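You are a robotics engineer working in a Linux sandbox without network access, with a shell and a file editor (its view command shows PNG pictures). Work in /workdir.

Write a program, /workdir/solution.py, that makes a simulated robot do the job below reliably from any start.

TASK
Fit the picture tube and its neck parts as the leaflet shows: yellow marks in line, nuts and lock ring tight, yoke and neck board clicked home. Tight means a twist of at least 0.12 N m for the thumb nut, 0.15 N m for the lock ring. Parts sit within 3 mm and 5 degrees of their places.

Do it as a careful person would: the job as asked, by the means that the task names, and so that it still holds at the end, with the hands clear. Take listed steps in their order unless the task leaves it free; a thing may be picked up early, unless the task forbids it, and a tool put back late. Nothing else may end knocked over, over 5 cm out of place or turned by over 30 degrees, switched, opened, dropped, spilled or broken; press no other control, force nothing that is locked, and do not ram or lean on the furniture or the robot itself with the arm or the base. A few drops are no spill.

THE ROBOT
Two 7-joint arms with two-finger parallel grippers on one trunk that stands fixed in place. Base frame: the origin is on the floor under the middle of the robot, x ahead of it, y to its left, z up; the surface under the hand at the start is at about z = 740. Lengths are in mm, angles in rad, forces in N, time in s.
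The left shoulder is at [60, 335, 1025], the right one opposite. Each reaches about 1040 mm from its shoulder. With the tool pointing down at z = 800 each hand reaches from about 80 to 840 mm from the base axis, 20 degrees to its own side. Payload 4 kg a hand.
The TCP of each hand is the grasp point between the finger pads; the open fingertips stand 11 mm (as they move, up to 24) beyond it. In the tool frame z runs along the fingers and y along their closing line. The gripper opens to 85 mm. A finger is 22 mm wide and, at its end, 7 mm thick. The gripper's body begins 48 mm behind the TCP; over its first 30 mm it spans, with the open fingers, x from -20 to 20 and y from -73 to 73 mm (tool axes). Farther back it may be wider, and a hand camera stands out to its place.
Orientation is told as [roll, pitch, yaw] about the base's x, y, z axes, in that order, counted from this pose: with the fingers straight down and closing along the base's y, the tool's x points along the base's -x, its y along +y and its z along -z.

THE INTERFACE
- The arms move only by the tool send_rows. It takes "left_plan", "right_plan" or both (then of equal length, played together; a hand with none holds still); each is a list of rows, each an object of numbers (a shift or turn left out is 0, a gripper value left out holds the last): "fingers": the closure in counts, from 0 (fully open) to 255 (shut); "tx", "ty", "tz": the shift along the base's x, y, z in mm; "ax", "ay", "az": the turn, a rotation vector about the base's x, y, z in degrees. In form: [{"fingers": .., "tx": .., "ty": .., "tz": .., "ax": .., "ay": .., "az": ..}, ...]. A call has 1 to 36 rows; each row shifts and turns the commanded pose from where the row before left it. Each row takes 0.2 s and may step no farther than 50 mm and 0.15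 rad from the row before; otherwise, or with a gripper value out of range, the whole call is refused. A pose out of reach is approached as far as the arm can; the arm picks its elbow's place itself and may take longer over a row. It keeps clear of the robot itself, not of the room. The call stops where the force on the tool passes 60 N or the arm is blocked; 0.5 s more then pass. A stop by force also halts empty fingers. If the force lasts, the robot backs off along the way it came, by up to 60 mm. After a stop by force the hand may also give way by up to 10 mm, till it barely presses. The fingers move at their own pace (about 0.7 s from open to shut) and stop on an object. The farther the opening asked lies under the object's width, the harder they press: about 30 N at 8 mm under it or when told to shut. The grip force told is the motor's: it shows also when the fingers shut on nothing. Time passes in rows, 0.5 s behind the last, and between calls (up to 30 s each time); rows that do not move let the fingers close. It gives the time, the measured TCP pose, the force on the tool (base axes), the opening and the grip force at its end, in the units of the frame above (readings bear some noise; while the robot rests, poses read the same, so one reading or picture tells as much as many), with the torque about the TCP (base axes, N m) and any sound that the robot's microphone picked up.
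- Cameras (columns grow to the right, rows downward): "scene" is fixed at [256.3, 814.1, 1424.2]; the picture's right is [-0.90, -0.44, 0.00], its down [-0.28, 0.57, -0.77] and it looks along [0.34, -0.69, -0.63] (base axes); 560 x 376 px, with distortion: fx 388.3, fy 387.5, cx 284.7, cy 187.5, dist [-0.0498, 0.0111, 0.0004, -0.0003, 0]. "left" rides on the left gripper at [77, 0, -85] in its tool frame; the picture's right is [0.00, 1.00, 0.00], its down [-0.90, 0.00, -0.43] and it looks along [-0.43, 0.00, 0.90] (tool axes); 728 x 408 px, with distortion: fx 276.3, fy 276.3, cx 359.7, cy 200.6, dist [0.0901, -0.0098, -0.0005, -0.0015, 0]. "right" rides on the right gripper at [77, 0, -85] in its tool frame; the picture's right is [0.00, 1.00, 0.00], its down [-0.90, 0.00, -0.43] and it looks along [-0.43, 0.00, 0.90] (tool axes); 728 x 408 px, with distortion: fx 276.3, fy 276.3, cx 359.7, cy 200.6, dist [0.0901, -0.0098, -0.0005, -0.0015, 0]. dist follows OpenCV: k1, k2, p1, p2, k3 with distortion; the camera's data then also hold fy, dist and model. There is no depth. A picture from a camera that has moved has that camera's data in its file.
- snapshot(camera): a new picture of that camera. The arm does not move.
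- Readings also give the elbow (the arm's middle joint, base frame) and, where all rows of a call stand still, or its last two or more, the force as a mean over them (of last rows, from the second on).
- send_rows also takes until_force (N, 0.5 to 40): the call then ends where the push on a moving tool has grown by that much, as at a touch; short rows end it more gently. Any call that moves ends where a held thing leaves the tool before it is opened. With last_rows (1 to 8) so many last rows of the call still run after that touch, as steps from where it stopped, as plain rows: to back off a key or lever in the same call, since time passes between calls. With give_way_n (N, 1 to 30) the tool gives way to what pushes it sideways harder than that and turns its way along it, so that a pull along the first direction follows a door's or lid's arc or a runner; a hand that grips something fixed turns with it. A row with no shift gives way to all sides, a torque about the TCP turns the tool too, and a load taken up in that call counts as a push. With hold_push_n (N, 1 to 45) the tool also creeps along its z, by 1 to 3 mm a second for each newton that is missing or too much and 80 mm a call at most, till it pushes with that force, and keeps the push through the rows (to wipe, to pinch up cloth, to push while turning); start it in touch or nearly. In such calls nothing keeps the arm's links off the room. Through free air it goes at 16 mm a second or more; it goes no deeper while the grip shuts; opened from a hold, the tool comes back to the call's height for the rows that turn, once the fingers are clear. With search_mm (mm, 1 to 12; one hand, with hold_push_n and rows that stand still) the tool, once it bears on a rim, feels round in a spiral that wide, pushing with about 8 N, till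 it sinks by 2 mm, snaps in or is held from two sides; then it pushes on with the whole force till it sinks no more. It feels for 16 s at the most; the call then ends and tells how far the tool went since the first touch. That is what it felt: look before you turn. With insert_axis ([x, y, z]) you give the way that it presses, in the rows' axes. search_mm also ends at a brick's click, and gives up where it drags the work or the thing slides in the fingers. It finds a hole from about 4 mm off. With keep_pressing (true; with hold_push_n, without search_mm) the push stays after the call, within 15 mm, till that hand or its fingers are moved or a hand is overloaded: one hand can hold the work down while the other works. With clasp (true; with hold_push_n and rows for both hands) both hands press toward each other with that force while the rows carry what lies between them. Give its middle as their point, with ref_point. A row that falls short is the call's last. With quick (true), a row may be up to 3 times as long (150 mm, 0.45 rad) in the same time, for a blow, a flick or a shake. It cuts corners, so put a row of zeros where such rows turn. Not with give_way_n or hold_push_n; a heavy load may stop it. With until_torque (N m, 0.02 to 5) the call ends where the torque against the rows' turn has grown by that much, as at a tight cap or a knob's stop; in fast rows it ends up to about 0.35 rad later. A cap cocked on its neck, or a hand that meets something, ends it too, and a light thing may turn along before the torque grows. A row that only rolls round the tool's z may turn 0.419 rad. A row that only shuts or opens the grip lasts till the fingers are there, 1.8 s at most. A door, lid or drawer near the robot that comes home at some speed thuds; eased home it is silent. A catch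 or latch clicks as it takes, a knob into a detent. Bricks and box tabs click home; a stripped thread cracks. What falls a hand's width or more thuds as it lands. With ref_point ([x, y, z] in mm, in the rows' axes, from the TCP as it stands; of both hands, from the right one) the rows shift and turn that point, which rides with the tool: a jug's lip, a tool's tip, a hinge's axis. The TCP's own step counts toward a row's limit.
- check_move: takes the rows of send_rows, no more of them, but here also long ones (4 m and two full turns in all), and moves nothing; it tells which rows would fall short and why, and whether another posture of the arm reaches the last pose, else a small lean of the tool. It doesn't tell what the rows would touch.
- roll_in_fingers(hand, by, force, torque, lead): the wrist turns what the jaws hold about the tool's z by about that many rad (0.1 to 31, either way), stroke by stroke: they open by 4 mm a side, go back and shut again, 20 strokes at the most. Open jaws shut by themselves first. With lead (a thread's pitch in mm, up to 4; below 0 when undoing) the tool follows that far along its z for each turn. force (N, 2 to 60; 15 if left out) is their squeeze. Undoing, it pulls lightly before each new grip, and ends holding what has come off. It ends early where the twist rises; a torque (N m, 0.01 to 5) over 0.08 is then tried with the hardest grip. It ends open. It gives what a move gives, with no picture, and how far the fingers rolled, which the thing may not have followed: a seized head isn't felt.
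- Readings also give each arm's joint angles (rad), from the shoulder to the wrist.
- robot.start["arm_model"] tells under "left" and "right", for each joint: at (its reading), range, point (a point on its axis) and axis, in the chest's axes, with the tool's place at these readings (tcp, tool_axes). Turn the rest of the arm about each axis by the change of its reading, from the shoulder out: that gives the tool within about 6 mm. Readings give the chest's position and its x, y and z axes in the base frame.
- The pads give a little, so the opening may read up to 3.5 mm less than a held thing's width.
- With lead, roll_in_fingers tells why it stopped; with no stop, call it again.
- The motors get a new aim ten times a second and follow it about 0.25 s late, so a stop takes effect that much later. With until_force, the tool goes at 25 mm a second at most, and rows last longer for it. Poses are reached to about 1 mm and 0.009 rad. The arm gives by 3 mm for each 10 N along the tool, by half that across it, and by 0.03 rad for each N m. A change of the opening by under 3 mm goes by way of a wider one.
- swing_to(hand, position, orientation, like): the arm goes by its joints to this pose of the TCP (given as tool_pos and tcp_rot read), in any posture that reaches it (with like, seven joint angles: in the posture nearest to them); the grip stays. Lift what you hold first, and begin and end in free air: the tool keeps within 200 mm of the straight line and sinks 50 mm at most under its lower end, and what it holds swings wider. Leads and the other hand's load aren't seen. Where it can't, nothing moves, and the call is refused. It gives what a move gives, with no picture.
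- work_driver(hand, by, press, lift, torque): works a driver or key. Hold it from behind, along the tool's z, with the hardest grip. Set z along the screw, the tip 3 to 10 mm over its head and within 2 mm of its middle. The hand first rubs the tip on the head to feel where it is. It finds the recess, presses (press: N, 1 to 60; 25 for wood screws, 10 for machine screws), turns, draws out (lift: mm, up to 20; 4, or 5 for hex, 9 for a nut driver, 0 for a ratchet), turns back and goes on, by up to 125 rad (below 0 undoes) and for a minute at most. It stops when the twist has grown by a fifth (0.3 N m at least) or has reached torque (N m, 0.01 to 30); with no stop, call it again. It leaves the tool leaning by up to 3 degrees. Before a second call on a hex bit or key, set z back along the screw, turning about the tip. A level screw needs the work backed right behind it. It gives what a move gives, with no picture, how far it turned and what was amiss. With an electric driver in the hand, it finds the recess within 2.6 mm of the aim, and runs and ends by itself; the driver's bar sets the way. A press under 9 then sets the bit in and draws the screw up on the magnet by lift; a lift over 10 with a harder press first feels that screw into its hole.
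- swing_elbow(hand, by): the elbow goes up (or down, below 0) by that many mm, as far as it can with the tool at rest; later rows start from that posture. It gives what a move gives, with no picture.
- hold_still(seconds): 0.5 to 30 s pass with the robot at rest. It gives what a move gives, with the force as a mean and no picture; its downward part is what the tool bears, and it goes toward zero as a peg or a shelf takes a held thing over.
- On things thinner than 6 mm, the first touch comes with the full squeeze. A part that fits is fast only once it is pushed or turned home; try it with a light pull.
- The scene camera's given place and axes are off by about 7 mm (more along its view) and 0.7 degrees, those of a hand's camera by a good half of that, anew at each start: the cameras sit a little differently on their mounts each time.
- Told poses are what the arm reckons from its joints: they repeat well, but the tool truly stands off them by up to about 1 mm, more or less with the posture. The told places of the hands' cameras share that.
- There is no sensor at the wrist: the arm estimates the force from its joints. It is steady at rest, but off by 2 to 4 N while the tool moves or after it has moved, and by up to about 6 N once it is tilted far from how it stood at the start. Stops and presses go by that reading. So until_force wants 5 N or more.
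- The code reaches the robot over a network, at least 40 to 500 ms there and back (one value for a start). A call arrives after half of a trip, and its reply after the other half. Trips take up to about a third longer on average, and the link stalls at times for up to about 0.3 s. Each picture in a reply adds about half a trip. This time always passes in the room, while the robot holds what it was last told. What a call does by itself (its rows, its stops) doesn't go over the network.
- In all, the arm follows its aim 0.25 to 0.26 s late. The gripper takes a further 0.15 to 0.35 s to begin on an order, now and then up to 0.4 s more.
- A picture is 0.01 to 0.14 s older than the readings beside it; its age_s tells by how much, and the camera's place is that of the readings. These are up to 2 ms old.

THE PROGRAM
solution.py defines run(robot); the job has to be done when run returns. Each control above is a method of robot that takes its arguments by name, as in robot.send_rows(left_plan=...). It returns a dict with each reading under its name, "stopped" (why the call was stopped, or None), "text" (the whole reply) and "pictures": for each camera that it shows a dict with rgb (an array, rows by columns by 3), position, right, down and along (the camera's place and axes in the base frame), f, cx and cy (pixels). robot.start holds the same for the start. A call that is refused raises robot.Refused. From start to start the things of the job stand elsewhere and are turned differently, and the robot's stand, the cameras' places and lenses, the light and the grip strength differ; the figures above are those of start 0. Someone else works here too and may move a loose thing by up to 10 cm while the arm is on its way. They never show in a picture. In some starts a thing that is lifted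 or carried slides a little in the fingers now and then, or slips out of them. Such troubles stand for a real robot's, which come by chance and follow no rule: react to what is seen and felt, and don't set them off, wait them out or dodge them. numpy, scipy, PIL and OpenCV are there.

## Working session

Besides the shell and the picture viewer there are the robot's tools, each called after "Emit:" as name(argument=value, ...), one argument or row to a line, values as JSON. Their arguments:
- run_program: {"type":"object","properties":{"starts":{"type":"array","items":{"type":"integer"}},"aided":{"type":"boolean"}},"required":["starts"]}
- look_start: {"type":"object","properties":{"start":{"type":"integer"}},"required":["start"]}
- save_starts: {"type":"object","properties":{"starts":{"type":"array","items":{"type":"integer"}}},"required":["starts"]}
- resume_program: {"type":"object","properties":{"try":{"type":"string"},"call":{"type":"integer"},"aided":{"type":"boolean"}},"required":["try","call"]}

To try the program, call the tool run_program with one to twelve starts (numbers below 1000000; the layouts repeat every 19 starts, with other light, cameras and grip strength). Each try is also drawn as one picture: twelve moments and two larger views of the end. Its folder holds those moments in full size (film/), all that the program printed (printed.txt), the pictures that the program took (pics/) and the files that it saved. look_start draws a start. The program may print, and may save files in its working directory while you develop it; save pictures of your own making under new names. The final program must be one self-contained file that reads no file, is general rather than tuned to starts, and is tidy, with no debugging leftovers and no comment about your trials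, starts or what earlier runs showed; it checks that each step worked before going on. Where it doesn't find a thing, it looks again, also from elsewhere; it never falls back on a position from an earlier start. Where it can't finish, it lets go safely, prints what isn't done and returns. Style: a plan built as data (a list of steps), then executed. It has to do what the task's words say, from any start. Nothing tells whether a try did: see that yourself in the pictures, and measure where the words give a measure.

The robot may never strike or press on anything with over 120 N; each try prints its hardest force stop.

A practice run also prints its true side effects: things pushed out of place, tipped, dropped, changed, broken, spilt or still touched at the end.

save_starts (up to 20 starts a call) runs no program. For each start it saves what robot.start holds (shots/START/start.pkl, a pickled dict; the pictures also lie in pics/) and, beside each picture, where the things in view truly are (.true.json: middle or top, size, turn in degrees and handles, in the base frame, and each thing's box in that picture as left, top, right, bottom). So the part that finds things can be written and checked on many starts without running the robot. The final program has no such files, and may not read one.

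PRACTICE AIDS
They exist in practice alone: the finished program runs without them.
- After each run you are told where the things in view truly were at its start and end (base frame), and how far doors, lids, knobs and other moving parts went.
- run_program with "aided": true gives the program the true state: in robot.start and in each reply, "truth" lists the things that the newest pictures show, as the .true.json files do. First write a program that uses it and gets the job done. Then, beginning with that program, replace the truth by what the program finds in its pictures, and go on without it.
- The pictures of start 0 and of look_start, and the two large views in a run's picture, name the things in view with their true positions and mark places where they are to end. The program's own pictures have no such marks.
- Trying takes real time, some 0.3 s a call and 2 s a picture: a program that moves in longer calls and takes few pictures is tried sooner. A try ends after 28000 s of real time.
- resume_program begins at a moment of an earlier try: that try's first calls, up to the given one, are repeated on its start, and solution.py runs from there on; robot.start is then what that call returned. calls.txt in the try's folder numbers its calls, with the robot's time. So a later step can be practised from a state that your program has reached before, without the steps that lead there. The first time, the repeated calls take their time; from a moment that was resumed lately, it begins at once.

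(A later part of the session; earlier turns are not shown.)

```bash
cd /workdir; cat src/a_geometry.py src/b_models.py
```

```text
"""Fits the picture tube and its neck parts into the television front, as the leaflet shows.

Every part has a small model of coloured convex solids. The hand cameras find a part by its colours and fit the
model's outline to the pictures; the same solids keep the hands clear. PLAN, at the end, lists the steps.
Lengths are in mm, angles in degrees, poses are 4 x 4 matrices in the base frame.
"""
import contextlib
import functools
import itertools
from collections import namedtuple

import cv2
import numpy as np
from scipy.spatial.transform import Rotation

TABLE = 740.0
UP = np.array([0.0, 0.0, 1.0])


# ---------------------------------------------------------------------------------------------------- poses

def frame(position=(0, 0, 0), turn=(0, 0, 0)):
    """The pose with this position and this rotation vector."""
    pose = np.eye(4)
    pose[:3, :3] = Rotation.from_rotvec(turn, degrees=True).as_matrix()
    pose[:3, 3] = position
    return pose


def shift(x=0.0, y=0.0, z=0.0):
    return frame((x, y, z))


def spin(angle):
    return frame(turn=(0, 0, angle))


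def inverse(pose):
    return np.linalg.inv(pose)


def place(pose, points):
    return np.asarray(points, float) @ pose[:3, :3].T + pose[:3, 3]


def turn_of(pose):
    return Rotation.from_matrix(pose[:3, :3]).as_rotvec(degrees=True)


def yaw_of(pose):
    """The turn about the vertical that is left once the pose's z is set upright."""
    return np.degrees(np.arctan2(pose[..., 1, 0] - pose[..., 0, 1], pose[..., 0, 0] + pose[..., 1, 1]))


def tilt_of(pose):
    return angle_between(pose[..., :3, 2], UP)


def wrap(angle):
    return (angle + 180.0) % 360.0 - 180.0


def bearing(vectors):
    return np.degrees(np.arctan2(np.asarray(vectors)[..., 1], np.asarray(vectors)[..., 0]))


def angle_between(a, b):
    return np.degrees(np.arccos(np.clip((a * b).sum(axis=-1), -1, 1)))


def unit(vectors):
    return vectors / (np.linalg.norm(vectors, axis=-1, keepdims=True) + 1e-12)


def apart(a, b):
    """The distance and the angle between two poses."""
    return np.linalg.norm(a[:3, 3] - b[:3, 3]), np.linalg.norm(turn_of(inverse(a) @ b))


# --------------------------------------------------------------------------------------------------- solids

def circle(radius, z, x=0.0, y=0.0):
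    angles = np.linspace(0, 2 * np.pi, int(np.clip(radius * 2.5, 16, 40)), endpoint=False)
    return np.c_[x + radius * np.cos(angles), y + radius * np.sin(angles), np.full(len(angles), float(z))]


def oblong(half_x, half_y, corner, z):
    """A rectangle with round corners."""
    points = [(sx * (half_x - corner) + corner * np.cos(a), sy * (half_y - corner) + corner * np.sin(a), z)
              for k, (sx, sy) in enumerate(((1, 1), (-1, 1), (-1, -1), (1, -1)))
              for a in np.radians(90 * k + np.linspace(0, 90, 8))]
    return np.array(points)


class Solid:
    """A convex body between two level outlines, the upper over the lower; bore is a Solid cut out of it."""

    def __init__(self, low, high, colour, bore=None, at=np.eye(4), traced=True):
        self.colour, self.bore, self.traced = colour, bore, traced
        low, high = place(at, low), place(at, high)
        after = np.roll(np.arange(len(low)), -1)
        sides = unit(np.cross(high[after] - low, high - low[after]))
        cap = np.tile(at[:3, 2], (len(low), 1))
        self.corners = np.r_[low, high]
        self.normals = np.r_[sides, -cap[:1], cap[:1]]
        self.offsets = (self.corners @ self.normals.T).max(axis=0)
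        self.middle = self.corners.mean(axis=0)
        self.radius = np.linalg.norm(self.corners - self.middle, axis=1).max()
        self.edges = [(low, low[after], sides, -cap), (high, high[after], sides, cap),
                      (low[after], high[after], sides, sides[after])]
        if bore is not None:
            self.edges += [(start, end, -side, face) for start, end, side, face in bore.edges[:2]]

    def span(self, origin, rays, faces=slice(None)):
        """How far along each ray it enters and leaves."""
        slope = rays @ self.normals[faces].T
        reach = (self.offsets[faces] - self.normals[faces] @ origin) / np.where(abs(slope) < 1e-9, 1e-9, slope)
        return np.where(slope <= -1e-9, reach, 0).max(axis=1), np.where(slope > -1e-9, reach, np.inf).min(axis=1)

    def hit(self, origin, rays):
        """How far along each unit ray it is met, or infinity."""
        depth = np.full(len(rays), np.inf)
        near = np.linalg.norm(np.cross(rays, self.middle - origin), axis=1) < self.radius
        if near.any():
            enter, leave = self.span(origin, rays[near])
            if self.bore is not None:
                first, last = self.bore.span(origin, rays[near], slice(-2))
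                enter = np.where((first <= enter) & (enter < last), last, enter)
            depth[near] = np.where(enter < leave, enter, np.inf)
        return depth

    def filling(self, count):
        """Points spread through the solid."""
        low, high = np.split(self.corners, 2)
        around, up, out = (np.arange(1, count + 1)[:, None] * (0.8192, 0.6710, 0.5497) % 1).T
        index, part = np.divmod(around * len(low), 1)
        rim = [ring[index.astype(int)] * (1 - part[:, None]) + np.roll(ring, -1, 0)[index.astype(int)] * part[:, None]
               for ring in (low, high)]
        hollow = 0 if self.bore is None else self.bore.radius / self.radius
        out = 0.95 * np.sqrt(hollow + (1 - hollow) * out)[:, None]
        low, high = (ring.mean(axis=0) + (edge - ring.mean(axis=0)) * out for ring, edge in zip((low, high), rim))
        return low + (high - low) * (0.05 + 0.9 * up[:, None])

    def distance(self, points):
        """A lower bound of each point's distance; below 0 inside."""
        return (points @ self.normals.T - self.offsets).max(axis=1)


def box(xs, ys, zs, colour, **more):
    outline = [(xs[0], ys[0]), (xs[1], ys[0]), (xs[1], ys[1]), (xs[0], ys[1])]
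    return Solid(*[np.c_[outline, [z] * 4] for z in zs], colour, **more)


def drum(radius, zs, colour, top=None, bore=None, x=0.0, y=0.0, **more):
    low = circle(radius, zs[0], x, y)
    high = np.c_[(low[:, :2] - (x, y)) * (top or radius) / radius + (x, y), low[:, 2] * 0 + zs[1]]
    hole = drum(bore, zs, colour, x=x, y=y, **more) if bore else None
    return Solid(low, high, colour, hole, **more)


class Model:
    """A thing made of solids, with points along their edges, `pitch` apart."""

    def __init__(self, solids, pitch=1.5):
        self.solids = solids
        self.colours = np.array([solid.colour for solid in solids] + [""])
        self.corners = np.concatenate([solid.corners for solid in solids])
        self.middle = (self.corners.min(axis=0) + self.corners.max(axis=0)) / 2
        self.radius = np.linalg.norm(self.corners - self.middle, axis=1).max()
        samples = []
        for index, solid in enumerate(solids):
            for start, end, face, other in (e for edges in solid.edges for e in zip(*edges) if solid.traced):
                count = max(1, int(np.linalg.norm(end - start) / pitch))
                samples += [np.r_[start + (end - start) * (k + 0.5) / count, unit(end - start), face, other, index]
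                            for k in range(count)]
        samples = np.reshape(samples, (-1, 13))
        self.points, self.tangents, self.faces, self.others = np.split(samples[:, :12], 4, axis=1)
        self.owners = samples[:, 12].astype(int)
        spread = np.arange(0, len(samples), 1 + len(samples) // 120)
        outward = (1.5 + self.radius / 45) * unit(self.faces + self.others)[spread]
        self.targets = np.concatenate([solid.filling(max(8, 100 // len(solids))) for solid in solids]
                                      + [self.points[spread] + side * outward for side in (-1, 1.5)])

    def cast(self, pose, origin, rays):
        """For each ray from origin: the index of the first solid it meets (or -1), and how far off."""
        origin, rays = place(inverse(pose), origin), rays @ pose[:3, :3]
        if not (np.linalg.norm(np.cross(rays, self.middle - origin), axis=1) < self.radius).any():
            return np.full(len(rays), -1), np.full(len(rays), np.inf)
        depths = np.array([solid.hit(origin, rays) for solid in self.solids])
        depth = depths.min(axis=0)
        return np.where(np.isfinite(depth), depths.argmin(axis=0), -1), depth

    def distance(self, pose, points):
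        points = place(inverse(pose), points)
        return np.min([solid.distance(points) for solid in self.solids], axis=0)


# ---------------------------------------------------------------------------------------------------- models

# The bounds of hue, saturation and brightness (the grey bench has 1); a colour may have several sets.
COLOURS = {
    "red": [((-3, 15), (0.33, 2), (0.2, 9))],
    "copper": [((12, 28), (0.42, 2), (0.2, 9))],
    "brown": [((19, 36), (0.3, 2), (0.3, 9))],
    "brass": [((32, 45), (0.28, 2), (0.2, 9)), ((32, 70), (0.17, 0.55), (1.2, 9))],
    "mirror": [((24, 45), (0.28, 2), (0.2, 9)), ((32, 70), (0.17, 0.55), (1.2, 9)), ((9, 45), (0.66, 2), (0.2, 9))],
    "glare": [((32, 45), (0.28, 2), (0.2, 9)), ((32, 70), (0.17, 2), (1.2, 9)), (None, (-1, 2), (1.45, 9))],
    "yellow": [((40, 62), (0.42, 2), (0.55, 9))],
    "green": [((114, 154), (0.26, 2), (0.4, 9))],
    "purple": [((252, 292), (0.26, 2), (0.4, 9))],
    "glass": [((75, 190), (0.025, 0.17), (0.35, 1.3))],
    "white": [(None, (-1, 0.2), (1.15, 9))],
    "ivory": [(None, (-1, 0.3), (0.6, 9))],
    "metal": [(None, (-1, 0.22), (0.5, 9))],
    "black": [(None, (-1, 0.24), (-1, 0.62))],
    "pitch": [(None, (-1, 0.3), (-1, 0.4))],
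    "dull": [(None, (-1, 0.2), (0.15, 1.05))],
    "bench": [(None, (-1, 0.12), (0.6, 1.24))],
    "hole": [(None, (-1, 2), (-1, 0.7))],
}
BENCH_LIKE = ("ivory", "metal", "dull")
STUDS = [(80, 64), (-80, -64), (80, -64), (-80, 64)]


def front_model():
    (back, ahead), side, wall, floor = (-100, 149.7), 81.85, 19.7, 3.9
    solids = [box((122 - 17, 143), (-62, -16), (floor, 5.5), "brown", traced=False),
              drum(22, (floor, 13), "metal", top=13, x=122, y=28, traced=False),
              drum(12, (13, 21), "black", x=122, y=28, traced=False),
              box((-12, 12), (-side, -61.9), (floor, floor + 0.3), "yellow"),
              box((-12, 12), (-side - 0.3, -side + 2.8), (7.8, wall + 0.3), "yellow")]
    for xs, ys, top in (((back, ahead), (-side, 2.5 - side), wall), ((back, ahead), (side - 2.5, side), wall),
                        ((back, back + 2.5), (-side, side), wall), ((ahead - 2.5, ahead), (-side, side), wall),
                        ((back, ahead), (-side, -42.4), floor), ((back, ahead), (42.4, side), floor),
                        ((back, -55.25), (-side, side), floor), ((55.25, ahead), (-side, side), floor)):
        solids.append(box(xs, ys, (0, top), "red"))
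    for x, y in STUDS:
        solids += [drum(7, (floor, 26.5), "red", x=x, y=y), drum(2.45, (26.5, 37.2), "metal", x=x, y=y),
                   drum(2.45, (37.2, 39.2), "metal", top=1.5, x=x, y=y)]
    return Model(solids, 3)


def tube_model():
    solids = [Solid(oblong(63.5, 50.7, 18.2, 0), oblong(64.5, 51.7, 18.2, 11.9), "glass", traced=False),
              Solid(oblong(65.3, 52.5, 19, 11.9), oblong(65.3, 52.5, 19, 27.5), "metal"),
              Solid(oblong(64.5, 51.7, 18.2, 27.5), oblong(61.95, 49.4, 19.8, 37.8), "glass"),
              Solid(oblong(61.95, 49.4, 19.8, 37.8), oblong(50, 41.9, 26, 56), "black"),
              Solid(oblong(50, 41.9, 26, 56), oblong(26.05, 26.05, 26.04, 77.7), "black"),
              drum(26.04, (77.7, 103.1), "glass", top=11.8), drum(11, (103.1, 176), "clear", traced=False),
              drum(6, (176, 184), "clear", traced=False), drum(4.4, (184, 184.4), "ivory"),
              box((-12, 12), (-52.8, -51.7), (12.4, 27), "yellow"),
              box((-13, 13), (-8.04, 8.04), (-0.5, 0.2), "yellow", at=frame((0, -46.17, 47), (69.7, 0, 0)))]
    for x, y in STUDS:
        at = shift(x, y) @ spin(bearing((x, 1.128 * y)))
        solids += [drum(8.8, (21.1, 22.7), "metal", bore=3.75, at=at),
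                   box((-32, -5), (-6.8, 6.8), (21.1, 22.7), "metal", at=at)]
    return Model(solids, 2.5)


def ring_model(colour):
    """A magnet ring; the sides of a white one lie in shade and are of no use to the eye."""
    layers = [((0, 3.9), "clear"), ((3.9, 4), colour)] if colour == "white" else [((0, 4), colour)]
    return Model([solid for zs, tone in layers for solid in (
        drum(21.04, zs, tone, bore=14.6, traced=tone == colour),
        box((19, 29.9), (-3.74, 3.74), zs, tone, traced=tone == colour))], 1.2)


FRONT, TUBE = front_model(), tube_model()
NUT = Model([drum(6.74, (0, 7.7), "mirror"), drum(8.15, (7.7, 17.7), "mirror"), drum(8.15, (17.7, 17.9), "glare"),
             drum(2.6, (-0.05, 17.95), "hole")], 1)
YOKE = Model([drum(29.06, (0, 8.5), "ivory"), drum(28.4, (8.5, 24.9), "copper", top=22.7),
              drum(22.66, (24.9, 36.1), "black"), drum(14, (36.1, 73.6), "ivory", bore=11.6),
              box((-10.8, 10.8), (-28.9, -18), (20.3, 33.8), "yellow")])
LOCK = Model([drum(20.2, (0, 11.6), "pitch", bore=14.55), drum(20.2, (11.6, 11.8), "dull", bore=14.55)], 1.2)
BOARD = Model([drum(13, (0, 11.6), "ivory"), box((-25, 25), (-25, 25), (11.6, 13.2), "brown"),
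               box((-8.85, 8.85), (-9.9, 11.9), (13.2, 27.7), "ivory"),
               box((-10.95, 10.95), (-24, -16.3), (13.2, 20.9), "yellow")])


def finger_tip(gap):
    """How far the fingertips stand beyond the TCP at this opening."""
    return 24.3 - 57.15 + np.sqrt(57.15 ** 2 - (gap / 2 - 6.2) ** 2)


def slab(outline, span, colour, at, **more):
    return Solid(*[np.c_[outline, [z] * len(outline)] for z in span], colour, at=at, **more)


@functools.lru_cache(maxsize=None)
def gripper(gap):
    """The fingers, their links, the gripper's body and the camera, in the tool frame."""
    half, tip = gap / 2 + 0.13, finger_tip(gap)
    elbow = np.array([55.4, -63.5]) + np.array([6.7, -23.8]) * (gap / 85) ** 0.9
    pad = [(-10.9, tip - 37.3), (10.9, tip - 37.3), (10.9, tip - 3), (8.9, tip), (-8.9, tip), (-10.9, tip - 3)]
    inner = [(half + 2, tip - 37), (8, -72), (20, -82), (half + 17, tip - 46), (half + 12, tip - 37)]
    outer = [(half + 7, tip - 36), (half + 7, tip - 50), elbow + (-6, -6), elbow + (6, -4), (half + 32, tip - 47)]
    solids = []
    for side in (spin(0), spin(180)):
        across, along = side @ frame(turn=(90, 0, 0)), side @ spin(90) @ frame(turn=(90, 0, 0))
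        solids += [slab(pad, (-half - 1.65, -half), "black", across), slab(pad, (-half - 6.75, -half - 1.65), "metal", across),
                   slab([(half + 6.75, tip - 5), (half + 6.75, tip - 40), (half + 16, tip - 40), (half + 11, tip - 5)],
                        (-7.5, 7.5), "black", along, traced=False),
                   slab(inner, (-19.5, 19.5), "black", along, traced=False),
                   slab(outer, (-13.5, 13.5), "black", along, traced=False)]
    return Model(solids + [box((-20, 20), (-38, 38), (-100, -48), "black", traced=False)], 1)
```

```bash
cd /workdir; cat src/c_vision.py src/d_find.py
```

```text
# ----------------------------------------------------------------------------------------------------- sight

MOUNT = np.array([[0, -0.9026, -0.4305, 77], [1, 0, 0, 0], [0, -0.4305, 0.9026, -85], [0, 0, 0, 1]])


def likeness(colour, rgb):
    """From 0 to 1: how well each white-balanced pixel (grey bench = 1) agrees with a named colour."""
    if colour not in COLOURS or not rgb.size:
        return np.ones(rgb.shape[:-1], np.float32)
    hue, saturation, value = cv2.cvtColor(rgb.reshape(-1, 1, 3), cv2.COLOR_RGB2HSV)[:, 0].T
    saturation = saturation * np.minimum(value / 0.45, 1)
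    best = -1
    for hues, (pale, deep), (dark, bright) in COLOURS[colour]:
        margins = [(saturation - pale) / min(0.1, abs(pale)), (deep - saturation) / 0.1,
                   (value - dark) / 0.15, (bright - value) / 0.15]
        if hues:
            margins.append(2 - 4 * abs(wrap(hue - sum(hues) / 2)) / (hues[1] - hues[0]))
        best = np.maximum(best, np.min(margins, axis=0))
    return np.clip(0.5 + best, 0, 1).reshape(rgb.shape[:-1])


class Eye:
    """A hand's camera: where it truly sits on the tool, and how it shows the grey bench."""

    def __init__(self):
        self.mount = MOUNT.copy()
        self.grey = np.full(3, 150, np.float32)

    def balance(self, views):
        """The hand's own black tells the colour cast roughly; the bench, where it has that cast, tells the rest."""
        hand = np.concatenate([view.image[4::8, 4::8][view.on_hand[:len(view.image[4::8]), :len(view.image[0, 4::8])]]
                               for view in views]).mean(axis=0)
        bench = np.array(list(itertools.product(range(400, 750, 6), range(-300, 300, 6), [TABLE])), float)
        spots = [(view, view.project(bench)) for view in views]
        pixels = np.concatenate([view.sample(at[view.shows(at)][None])[0] for view, at in spots]) * self.grey + 1
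        pixels = pixels[(pixels[:, 1] > 70) & (pixels.max(axis=1) < 240)]
        chroma = np.log(pixels[:, ::2] / pixels[:, 1:2])
        cast = np.log(hand[::2] / hand[1]) + (-0.02, 0.05)
        for width in (0.08, 0.05):
            off = np.linalg.norm(chroma - cast, axis=1)
            grey = off <= max(width, np.percentile(off, 5))
            cast = np.median(chroma[grey], axis=0)
        self.grey = (np.median(pixels[grey, 1]) * np.exp([cast[0], 0, cast[1]])).astype(np.float32)


class View:
    """One picture of a hand's camera, with the pose and the opening of that hand."""

    def __init__(self, eye, picture, gap):
        self.eye, self.gap, self.maps = eye, gap, {}
        self.image = picture["rgb"].astype(np.float32)
        told = np.eye(4)
        told[:3] = np.c_[picture["right"], picture["down"], picture["along"], picture["position"]]
        self.tool = told @ inverse(MOUNT)
        self.tool[:3, :3] = Rotation.from_matrix(self.tool[:3, :3]).as_matrix()
        self.lens = np.array([[picture["f"], 0, picture["cx"]], [0, picture.get("fy", picture["f"]), picture["cy"]],
                              [0, 0, 1]])
        self.dist = np.array(picture.get("dist", np.zeros(5)), float)

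    @property
    def camera(self):
        return self.tool @ self.eye.mount

    def project(self, points):
        local = place(inverse(self.camera), points)
        x, y = (np.clip(local[..., k] / np.maximum(local[..., 2], 1), -1.8, 1.8) for k in (0, 1))
        k1, k2, p1, p2, k3 = self.dist
        r = np.minimum(x * x + y * y, 3.0)
        gain = 1 + r * (k1 + r * (k2 + r * k3))
        bent = np.stack([x * gain + 2 * p1 * x * y + p2 * (r + 2 * x * x),
                         y * gain + 2 * p2 * x * y + p1 * (r + 2 * y * y)], axis=-1)
        return bent * np.diag(self.lens)[:2] + self.lens[:2, 2]

    def rays(self, pixels):
        flat = cv2.undistortPointsIter(np.reshape(pixels, (-1, 1, 2)).astype(float), self.lens, self.dist, None, None,
                                       (cv2.TERM_CRITERIA_COUNT, 12, 0)).reshape(-1, 2)
        return unit(np.c_[flat, np.ones(len(flat))] @ self.camera[:3, :3].T)

    def inside(self, pixels, margin=3):
        return np.all((pixels > margin) & (pixels < np.array(self.image.shape[1::-1]) - 1 - margin), axis=-1)

    def on_hand(self):
        """For each square of 8 pixels, whether it shows the hand itself."""
        pixels = np.dstack(np.meshgrid(*[np.arange(4, size + 8, 8) for size in self.image.shape[1::-1]]))
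        met, _ = gripper(round(self.gap)).cast(self.tool, self.camera[:3, 3], self.rays(pixels))
        return (met >= 0).reshape(pixels.shape[:2])

    def clear_of_hand(self):
        return cv2.dilate(self.on_hand.astype(np.uint8), np.ones((3, 3))) == 0

    def shows(self, pixels):
        """Which pixels lie in the picture and clear of the hand."""
        inside = self.inside(pixels)
        cell = np.where(inside[..., None], pixels // 8, 0).astype(int)
        return inside & self.clear_of_hand[cell[..., 1], cell[..., 0]]

    def unshaded(self):
        """The picture, brightened where the surroundings are dark: white stays white in the hand's shadow."""
        level = cv2.morphologyEx(cv2.GaussianBlur((self.image / self.eye.grey).max(axis=2), (0, 0), 1.5), cv2.MORPH_OPEN,
                                 np.ones((35, 35)))
        return self.image / np.clip(cv2.GaussianBlur(level, (0, 0), 5), 0.65, 1)[..., None]

    def sample(self, pixels, unshaded=False):
        """The white-balanced colours at a table of pixels."""
        if not pixels.size:
            return np.zeros((*pixels.shape[:2], 3), np.float32)
        return cv2.remap(self.unshaded if unshaded else self.image, pixels.astype(np.float32), None, cv2.INTER_LINEAR,
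                         None, cv2.BORDER_REPLICATE) / self.eye.grey

    def like(self, colour, pixels):
        """How well these pixels agree with a named colour."""
        if colour not in self.maps:
            image = self.unshaded if colour == "white" else self.image
            smooth = cv2.GaussianBlur(image, (0, 0), 1.2 if colour == "glass" else 0.5)
            self.maps[colour] = (255 * likeness(colour, smooth / self.eye.grey)).astype(np.uint8)
        columns, rows = (np.clip(pixels[..., k] + 0.5, 0, self.image.shape[1 - k] - 1).astype(int) for k in (0, 1))
        return self.maps[colour][rows, columns] / 255

    def hidden(self, points, others=(), by_hand=True):
        """Which points lie behind this view's own hand, or behind the other (model, pose) pairs."""
        origin = self.camera[:3, 3]
        rays, depth = unit(points - origin), np.linalg.norm(points - origin, axis=1)
        screens = list(others) + [(gripper(round(self.gap)), self.tool)] * by_hand
        return np.any([model.cast(pose, origin, rays)[1] < depth - 1 for model, pose in screens]
                      + [np.zeros(len(points), bool)], axis=0)


Outline = namedtuple("Outline", "view index points normals inner outer")


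def outline(view, model, pose, others=(), by_hand=True, most=300, clear=1.8):
    """The model's edge points that show in the view with one colour inside and another outside."""
    origin = view.camera[:3, 3]
    sight = place(inverse(pose), origin) - model.points
    index = np.flatnonzero(((sight * model.faces).sum(axis=1) > 0) != ((sight * model.others).sum(axis=1) > 0))
    points = place(pose, model.points[index])
    keep = view.inside(view.project(points))
    index, points = index[keep], points[keep]
    across = unit(np.cross(points - origin, model.tangents[index] @ pose[:3, :3].T))
    depth = np.linalg.norm(points - origin, axis=1)
    step = across * depth[:, None] / view.lens[0, 0]
    met, far = model.cast(pose, origin, unit(np.concatenate([points + k * step for k in (-0.4, 0.4, -clear, clear)]) - origin))
    met, far = met.reshape(4, -1), far.reshape(4, -1)
    colours = model.colours[met]
    flip = met[1] == model.owners[index]
    keep = ((met[0] == model.owners[index]) != flip) & (colours[0] != colours[1]) & (far[:2].min(axis=0) > depth - 8)
    keep &= (colours[0] == colours[2]) & (colours[1] == colours[3])
    keep[keep] &= ~(view.hidden(points[keep] + 2 * step[keep], others, by_hand)
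                    | view.hidden(points[keep] - 2 * step[keep], others, by_hand))
    keep = np.flatnonzero(keep)[::1 + keep.sum() // most]
    index, points, flip, step = index[keep], points[keep], flip[keep], step[keep]
    pixels = view.project(points)
    along = unit(view.project(points + model.tangents[index] @ pose[:3, :3].T * 0.1) - pixels)
    normals = along[:, ::-1] * (1, -1)
    outward = ((view.project(points + step) - pixels) * normals).sum(axis=1) * np.where(flip, -1, 1)
    return Outline(view, index, points, normals * np.sign(outward)[:, None],
                   np.where(flip, colours[1, keep], colours[0, keep]), np.where(flip, colours[0, keep], colours[1, keep]))


def trace(line, reach):
    """Looks up to `reach` pixels across each outline point for its edge: the pixels found, and weights (0: none)."""
    pixels = line.view.project(line.points)
    if not len(pixels):
        return pixels, np.zeros(0)
    steps = np.arange(-reach - 2.5, reach + 2.6, 0.5)
    across = pixels[:, None] + steps[:, None] * line.normals[:, None]
    along = line.normals[:, None, ::-1] * (1, -1)
    profile = sum(line.view.sample(across + k * along, "white" in line.inner) for k in (-0.8, 0, 0.8)) / 3
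    slope = np.linalg.norm(profile[:, 2:] - profile[:, :-2], axis=2)
    before, here, after = slope[:, 2:-4], slope[:, 3:-3], slope[:, 4:-2]
    inner, outer = profile[:, :-8], profile[:, 8:]
    contrast = np.linalg.norm(outer - inner, axis=2) / (0.3 + np.maximum(inner, outer).max(axis=2))
    agrees = np.ones(here.shape)
    for colour in np.unique(np.r_[line.inner, line.outer]):
        for side, pixels_there in ((line.inner, inner), (line.outer, outer)):
            if (side == colour).any():
                agrees[side == colour] *= 0.1 + 0.9 * likeness(colour, pixels_there[side == colour])
        bare = (line.inner == colour) & (line.outer == "")
        if bare.any() and colour in COLOURS and colour not in BENCH_LIKE:
            agrees[bare] *= 1 - 0.8 * likeness(colour, outer[bare])
    strength = agrees * np.clip(contrast / 0.3, 0, 1) * (here >= before) * (here > after) * (here > 0.03)
    best = np.argmax(strength * np.sqrt(here) * np.exp(-(steps[4:-4] / (reach + 1)) ** 2), axis=1)
    before, here, after, strength = (a[np.arange(len(best)), best] for a in (before, here, after, strength))
    offset = steps[4:-4][best] + 0.25 * np.clip((after - before) / (2 * here - after - before + 1e-9), -1, 1)
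    return pixels + offset[:, None] * line.normals, np.where(strength > 0.15, strength, 0)


def sensitivity(line, points, about):
    """How far each point moves along its normal in the picture, for shifts and turns in the frame `about`."""
    pixels = line.view.project(points)
    pull = np.stack([((line.view.project(points + 0.1 * axis) - pixels) * line.normals).sum(axis=1) * 10
                     for axis in about[:3, :3].T], axis=1)
    return np.c_[pull, np.radians(np.cross(place(inverse(about), points), pull))]


def misses(line, reach):
    """How far each traced edge lies from its outline point, in pixels, and its weight."""
    found, weight = trace(line, reach)
    miss = ((found - line.view.project(line.points)) * line.normals).sum(axis=1)
    return miss, weight * np.clip(1 - (miss / (0.8 * reach + 0.4)) ** 2, 0, 1) ** 2


def nudged(pose, about, step):
    """The pose after a step (shift and turn) in the frame `about`."""
    return about @ frame(step[:3], step[3:]) @ inverse(about) @ pose


Sighting = namedtuple("Sighting", "pose edges count")


def fit(pieces, pose, views, slack, others=(), reaches=(4, 3, 3, 2, 2), pivot=None):
    """Fits the outline of a rigid group to the views; pieces are its (model, pose within the group) pairs.

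    slack is how far the given pose may plausibly be off: along and about the axes of the pivot frame.
    Returns the pose, and the share and the number of outline points that lie on an edge.
    """
    pivot = shift(*pose[:3, 3]) if pivot is None else pivot
    stiffness, total = 1 / np.square(np.asarray(slack, float)), np.zeros(6)
    for reach in reaches:
        placed = [(model, pose @ within) for model, within in pieces]
        normal, pull, on_edge = np.diag(stiffness), -stiffness * total, []
        for view, piece in itertools.product(views, placed):
            screens = list(others) + [other for other in placed if other is not piece]
            line = outline(view, *piece, screens, clear=1.8 if reach < 4 else 0.4)
            miss, weight = misses(line, reach)
            slopes = sensitivity(line, line.points, pivot)
            on_edge += list((weight > 0) & (abs(miss) < 1.2))
            normal = normal + slopes.T @ (slopes * weight[:, None])
            pull = pull + slopes.T @ (weight * miss)
        step = np.linalg.solve(normal, pull)
        pose, total = nudged(pose, pivot, step), total + step
    return Sighting(pose, np.sum(on_edge) / max(len(on_edge), 1), len(on_edge))


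def find_fingers(eye, views):
    """Shifts the camera on its mount to where the outline of its own fingers lies on the clearest edges."""
    across = np.array(list(itertools.product(np.arange(-12, 12.1, 0.5), repeat=2)))
    depths = np.arange(-20, 21, 2)
    scores = np.zeros((len(depths), len(across)))
    for view in views:
        line = outline(view, gripper(round(view.gap, 1)), view.tool, by_hand=False, most=120)
        slope = np.dstack(np.gradient(np.log(10 + cv2.GaussianBlur(view.image.mean(axis=2), (0, 0), 1.2)))[::-1])
        for score, depth in zip(scores, depths):
            points = line.points - depth * view.camera[:3, 2]
            pixels = view.project(points)
            moves = np.array([view.project(points - axis) - pixels for axis in view.camera[:3, :2].T])
            there = cv2.remap(slope, (pixels + np.tensordot(across, moves, 1)).astype(np.float32), None, cv2.INTER_LINEAR)
            score += np.tanh(abs((there * line.normals).sum(axis=2)) / 0.08).sum(axis=1)
    depth, place_across = np.unravel_index(scores.argmax(), scores.shape)
    eye.mount = eye.mount @ shift(*across[place_across], depths[depth])


def calibrate(eye, views, front):
    """Finds the camera's true place on the tool from its own fingers and from the front, seen from several sides."""
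    find_fingers(eye, views)
    front = fit([(FRONT, np.eye(4))], front, views, (10, 10, 3, 0.01, 0.01, 3), reaches=(10, 8, 6, 4)).pose
    stiffness = 1 / np.square([3, 3, 3, 0.5, 0.5, 0.5, 10, 10, 0.5, 0.1, 0.1, 3, 0.05, 0.05, 0.15, 0.05, 0.05, 0.05])
    fingers, total = np.eye(4), np.zeros(18)
    for reach in (4, 3, 3, 2, 2, 2):
        normal, pull = np.diag(stiffness), -stiffness * total
        for view in views:
            hand = view.tool @ fingers
            for column, about, line in ((6, front, outline(view, FRONT, front)),
                                        (12, hand, outline(view, gripper(round(view.gap, 1)), hand, by_hand=False))):
                miss, weight = misses(line, reach)
                slopes = np.zeros((len(miss), 18))
                slopes[:, :6] = -sensitivity(line, line.points, view.camera)
                slopes[:, column:column + 6] = sensitivity(line, line.points, about)
                normal += slopes.T @ (slopes * weight[:, None]) / 4
                pull += slopes.T @ (weight * miss) / 4
        step = np.linalg.solve(normal, pull)
        total += step
        eye.mount, front, fingers = (pose @ frame(part[:3], part[3:])
                                     for pose, part in zip((eye.mount, front, fingers), step.reshape(3, 6)))
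    return front


# ---------------------------------------------------------------------------------------------------- finding

# Of a kind of part: its model and telling colour; the bands (colour, height, radii, least share) that hint at it from
# above, a share below 0 meaning "at most"; how it may stand; by how much it may lean; whether its yaw shows.
Kind = namedtuple("Kind", "name model colour bands stances lean marked rivals")
Found = namedtuple("Found", "pose score colours edges")


def yaws(step):
    return [spin(angle) for angle in range(0, 360, step)]


def ring_kind(colour):
    bands = [(colour, 12, 15, 21, 0.6), (colour, 12, 0, 9, -0.3), (colour, 12, 28, 34, -0.4)]
    return Kind(colour + " ring", ring_model(colour), colour, bands, yaws(15), 3, True, 1)


KINDS = {kind.name: kind for kind in (
    Kind("front", FRONT, "red", [("red", 0, 60, 80, 0.7), ("red", 0, 0, 30, -0.3)], yaws(10), 0.3, True, 2),
    Kind("tube", TUBE, "black", [("black", 65, 34, 46, 0.7), ("glass", 90, 12, 23, 0.5), ("glass", 65, 34, 46, -0.4)],
         yaws(15), 7, True, 5),
    Kind("nut", NUT, "brass", [("brass", 10, 0, 8, 0.5), ("brass", 8, 20, 26, -0.25)],
         [np.eye(4), frame(turn=(180, 0, 0))] + [turn @ frame(turn=(0, 90, 0)) for turn in yaws(20)], 0.5, False, 3),
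    Kind("yoke", YOKE, "copper", [("copper", 16, 22, 30, 0.25), ("ivory", 60, 0, 13, 0.6), ("copper", 16, 42, 50, -0.4)],
         yaws(15), 7, True, 3),
    ring_kind("purple"), ring_kind("white"), ring_kind("green"),
    Kind("lock ring", LOCK, "pitch", [("black", 6, 12, 21, 0.7), ("pitch", 6, 10, 22, 0.2), ("black", 6, 30, 36, -0.3)],
         [np.eye(4)], 8, False, 1),
    Kind("neck board", BOARD, "brown", [("brown", 11, 14, 25, 0.3), ("ivory", 22, 0, 9, 0.6), ("yellow", 16, 15, 26, 0.05),
                                        ("brown", 11, 42, 50, -0.4)], yaws(15), 14, True, 3))}


def fallen(name, band, tilts, step, roll_step=360):
    """A kind of part as it may lie after a fall: also at these tilts, any way round."""
    kind = KINDS[name]
    stances = [turn @ frame(turn=(0, tilt, 0)) @ roll for tilt in tilts for turn in yaws(step) for roll in yaws(roll_step)]
    beyond = (band[0], band[1], 1.6 * band[3], 1.6 * band[3] + 8, -0.4)
    return kind._replace(bands=[band, beyond], stances=kind.stances + stances, lean=12, rivals=5)


FALLEN = {kind.name: kind for kind in (
    KINDS["front"],
    fallen("tube", ("black", 65, 20, 46, 0.7), (18,), 60, 30),
    fallen("nut", ("brass", 10, 0, 9, 0.5), (45, 135), 30),
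    fallen("yoke", ("copper", 25, 0, 28, 0.25), (35, 100), 30, 90),
    *[fallen(colour + " ring", (colour, 10, 0, 22, 0.3), (25, 55), 60, 30) for colour in ("purple", "white", "green")],
    fallen("lock ring", ("pitch", 10, 0, 20, 0.3), (30, 60, 90), 30),
    fallen("neck board", ("brown", 14, 0, 25, 0.3), (45, 90, 140), 45, 90))}
BENCH = ((240, 880), (-620, 620))
CELL = 2.5
LIKELY, SURE = 0.55, 0.72


def promise(kind, views, places):
    """For each of a table of places: how well the colours round it, seen from above, fit the kind's bands."""
    total, count = np.zeros(places.shape[:2]), np.full(places.shape[:2], 0.3)
    for view in views:
        fits, seen = 1, True
        for colour, height, inner, outer, share in kind.bands:
            pixels = view.project(places + height * UP)
            shown = view.shows(pixels).astype(np.float32)
            radii = np.hypot(*np.meshgrid(*[np.arange(-(outer // CELL), outer // CELL + 1) * CELL] * 2))
            band = ((radii >= inner) & (radii <= outer)).astype(np.float32)
            cover, like = (cv2.filter2D(layer.astype(np.float32), -1, band / band.sum())
                           for layer in (shown, shown * view.like(colour, pixels)))
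            like /= np.maximum(cover, 0.1)
            fits = fits * (np.tanh(like / share) if share > 0 else 1 - np.tanh((like / share) ** 2 / 2))
            seen = seen & (cover > 0.5)
        total += cv2.dilate(fits * seen, np.ones((3, 3)))
        count += seen
    return cv2.GaussianBlur(total / count, (0, 0), 1)


def hints(kind, views, area, earlier):
    """Yields the places in the area that promise more than they did in earlier views, the best first."""
    places = np.dstack(np.meshgrid(*[np.arange(low, high, CELL) for low, high in area], [TABLE + 4]))
    hint = promise(kind, views, places) - promise(kind, earlier, places)
    while hint.max() > 0.06:
        spot = places[np.unravel_index(hint.argmax(), hint.shape)]
        hint[np.linalg.norm(places - spot, axis=2) < max(0.7 * kind.model.radius, 16)] = 0
        yield spot


class Pattern:
    """The colours that a part in a given pose should show, on it and just round it, in some views."""

    def __init__(self, kind, pose, views, others, pivot=None):
        self.pose, self.about = pose, shift(*place(pose, kind.model.middle)) if pivot is None else pivot
        self.key, self.patches, self.counts = kind.colour, [], {}
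        aims = place(pose, kind.model.targets)
        for view in views:
            origin = view.camera[:3, 3]
            rays = unit(aims - origin)
            met, depth = kind.model.cast(pose, origin, rays)
            points = origin + rays * np.where(met < 0, np.linalg.norm(aims - origin, axis=1), depth)[:, None]
            pixels = view.project(points)
            slopes = np.stack([view.project(place(nudged(np.eye(4), self.about, step), points)) - pixels
                               for step in np.eye(6)]).astype(np.float32)
            colours = np.where(view.inside(pixels) & ~view.hidden(points, others), kind.model.colours[met], "clear")
            for colour in set(colours) - {"clear"}:
                chosen = colours == colour
                self.patches.append((view, colour, pixels[chosen].astype(np.float32), slopes[:, chosen]))
                self.counts[colour] = self.counts.get(colour, 0) + chosen.sum()

    def agreement(self, steps=np.zeros((1, 6))):
        """From 0 to 1, for each small step (shift and turn) of the pose: how well the views agree."""
        if sum(self.counts.values()) - self.counts.get("", 0) < 30:
            return np.zeros(len(steps))
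        shares = dict.fromkeys(self.counts, 0)
        for view, colour, pixels, slopes in self.patches:
            like = view.like(colour or self.key, pixels + np.tensordot(steps.astype(np.float32), slopes, 1))
            shares[colour] += (like if colour else 1 - like).sum(axis=1) / self.counts[colour]
        weights = [np.sqrt(min(count, 10 if colour == "hole" else 60)) for colour, count in self.counts.items()]
        return np.exp(np.average(np.log(0.1 + 0.9 * np.array(list(shares.values()))), axis=0, weights=weights))

    def best(self, steps):
        scores = self.agreement(steps)
        return scores.max(), nudged(self.pose, self.about, steps[scores.argmax()])

    def climb(self, spread):
        """The best pose near by: random steps, drawn ever closer round those that agree best."""
        draws = np.random.default_rng(0).normal(size=(4, 250, 6))
        steps = draws[0] * spread
        for draw in draws[1:]:
            leaders = steps[np.argsort(self.agreement(steps))[-25:]]
            steps = leaders.mean(axis=0) + draw * leaders.std(axis=0)
        return self.best(steps)[1]


def foot_height(model, pose):
    """How far the model's lowest point is above the bench."""
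    return place(pose, model.corners)[:, 2].min() - TABLE


def standing(kind, stance, spot):
    """A part in this stance, the middle of its telling colour over the spot and its lowest point on the bench."""
    heights = [solid.middle[2] for solid in kind.model.solids if solid.colour == kind.colour] or kind.model.middle[2:]
    heart = place(stance, (*kind.model.middle[:2], np.mean(heights)))
    return shift(*(spot - heart)[:2], -foot_height(kind.model, stance)) @ stance


def match(kind, spot, views, others):
    """The best pose of a part that rests near the spot."""
    reach = 5 + kind.model.radius / 6
    across = np.linspace(-reach, reach, 9)
    steps = np.array(list(itertools.product(across, across, (0, 8, 15), [0], [0], [0])))
    rough = sorted((Pattern(kind, standing(kind, stance, spot), views, others).best(steps)
                    for stance in kind.stances), key=lambda result: -result[0])
    rivals = []
    for score, pose in rough:
        unlike = [apart(pose, rival)[1] if kind.marked else abs(tilt_of(pose) - tilt_of(rival)) for rival in rivals]
        if score > max(0.4, rough[0][0] - 0.2) and min(unlike, default=180) > 35 and len(rivals) < kind.rivals:
            rivals.append(pose)
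    spread = np.array([reach / 3, reach / 3, 3, kind.lean, kind.lean, 10 if len(kind.stances) > 1 else 0.1])
    results = [Found(rough[0][1], 0, rough[0][0], 0)]
    for pose in rivals:
        for share in (1, 0.7, 0.4):
            pose = Pattern(kind, pose, views, others).climb(spread * share)
        results.append(refine(kind, pose, views, others, (5, 5, 3, kind.lean / 2, kind.lean / 2, 6)))
    return max(results, key=lambda found: found.score)


def refine(kind, pose, views, others, slack, **options):
    """Fits the outline, starting from a pose that is nearly right, and judges the result."""
    fitted = fit([(kind.model, np.eye(4))], pose, views, slack, others, **options)
    colours = Pattern(kind, fitted.pose, views, others).agreement()[0]
    return Found(fitted.pose, colours * (1 + fitted.edges) / 2, colours, fitted.edges)


def refine_turned(kind, pose, views, others, slack, **options):
    """Like refine(), for a part that may have turned a little about its own axis."""
    fits = {turn: refine(kind, pose @ spin(turn), views, others, slack, **options)
            for turn in ((0, -11, 11) if kind.marked else (0,))}
    return fits[max(fits, key=lambda turn: fits[turn].score - abs(turn) / 300)]


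def at_rest(kind, found, views, others):
    """A part's pose, set level where it nearly is; a round part's y axis is set level in any case."""
    axis, middle = found.pose[:3, 2], place(found.pose, kind.model.middle)
    tilt = tilt_of(found.pose)
    level = min((0, 90, 180), key=lambda angle: abs(angle - tilt))
    if kind.marked:
        stance = spin(yaw_of(found.pose)) if tilt < 5.5 else frame(turn=turn_of(found.pose))
    elif abs(tilt - level) < 6:
        stance = spin(bearing(axis) if level == 90 else 0) @ frame(turn=(0, level, 0))
    else:
        stance = spin(bearing(axis)) @ frame(turn=(0, tilt, 0))
    pose = shift(*middle) @ stance @ shift(*-kind.model.middle)
    turning = 4 if kind.marked or level == 90 else 0.01
    pose = fit([(kind.model, np.eye(4))], pose, views, (3, 3, 2, 0.01, 0.01, turning), others, (2, 2), shift(*middle)).pose
    return shift(z=max(0, -foot_height(kind.model, pose))) @ pose


def showing(views, point, others, most=3):
    """The nearest views that show a point."""
    seen = [view for view in views if view.shows(view.project(point)) and not view.hidden(point[None], others)[0]]
    return sorted(seen, key=lambda view: np.linalg.norm(view.camera[:3, 3] - point))[:most]


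def search(kind, views, others, wanted=1, area=BENCH, earlier=()):
    """The parts of a kind that the views show in the area, the surest first; not the others, nor any seen earlier."""
    def taken(point):
        return any(model.distance(pose, [point]) < (9 if model is kind.model else 0) for model, pose in others)

    found, spots = [], (spot for spot in hints(kind, views, area, earlier) if not taken(spot + 6 * UP))
    for spot in itertools.islice(spots, 2 * wanted + 8):
        near = showing(views, spot + kind.model.middle[2] * UP, others)
        one = match(kind, spot, near, others)
        middle = place(one.pose, kind.model.middle)
        if one.score < LIKELY or one.edges < 0.35 or not -12 < foot_height(kind.model, one.pose) < 32 or taken(middle):
            continue
        if Pattern(kind, one.pose, showing(earlier, middle, others), others).agreement()[0] > one.colours - 0.15:
            continue
        clear = [np.linalg.norm(middle - place(other.pose, kind.model.middle)) > kind.model.radius for other in found]
        if all(one.score > other.score or beside for other, beside in zip(found, clear)):
            found = list(itertools.compress(found, clear)) + [one._replace(pose=at_rest(kind, one, near, others))]
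        if sum(one.score > SURE for one in found) >= wanted:
            break
    return sorted(found, key=lambda one: -one.score)
```

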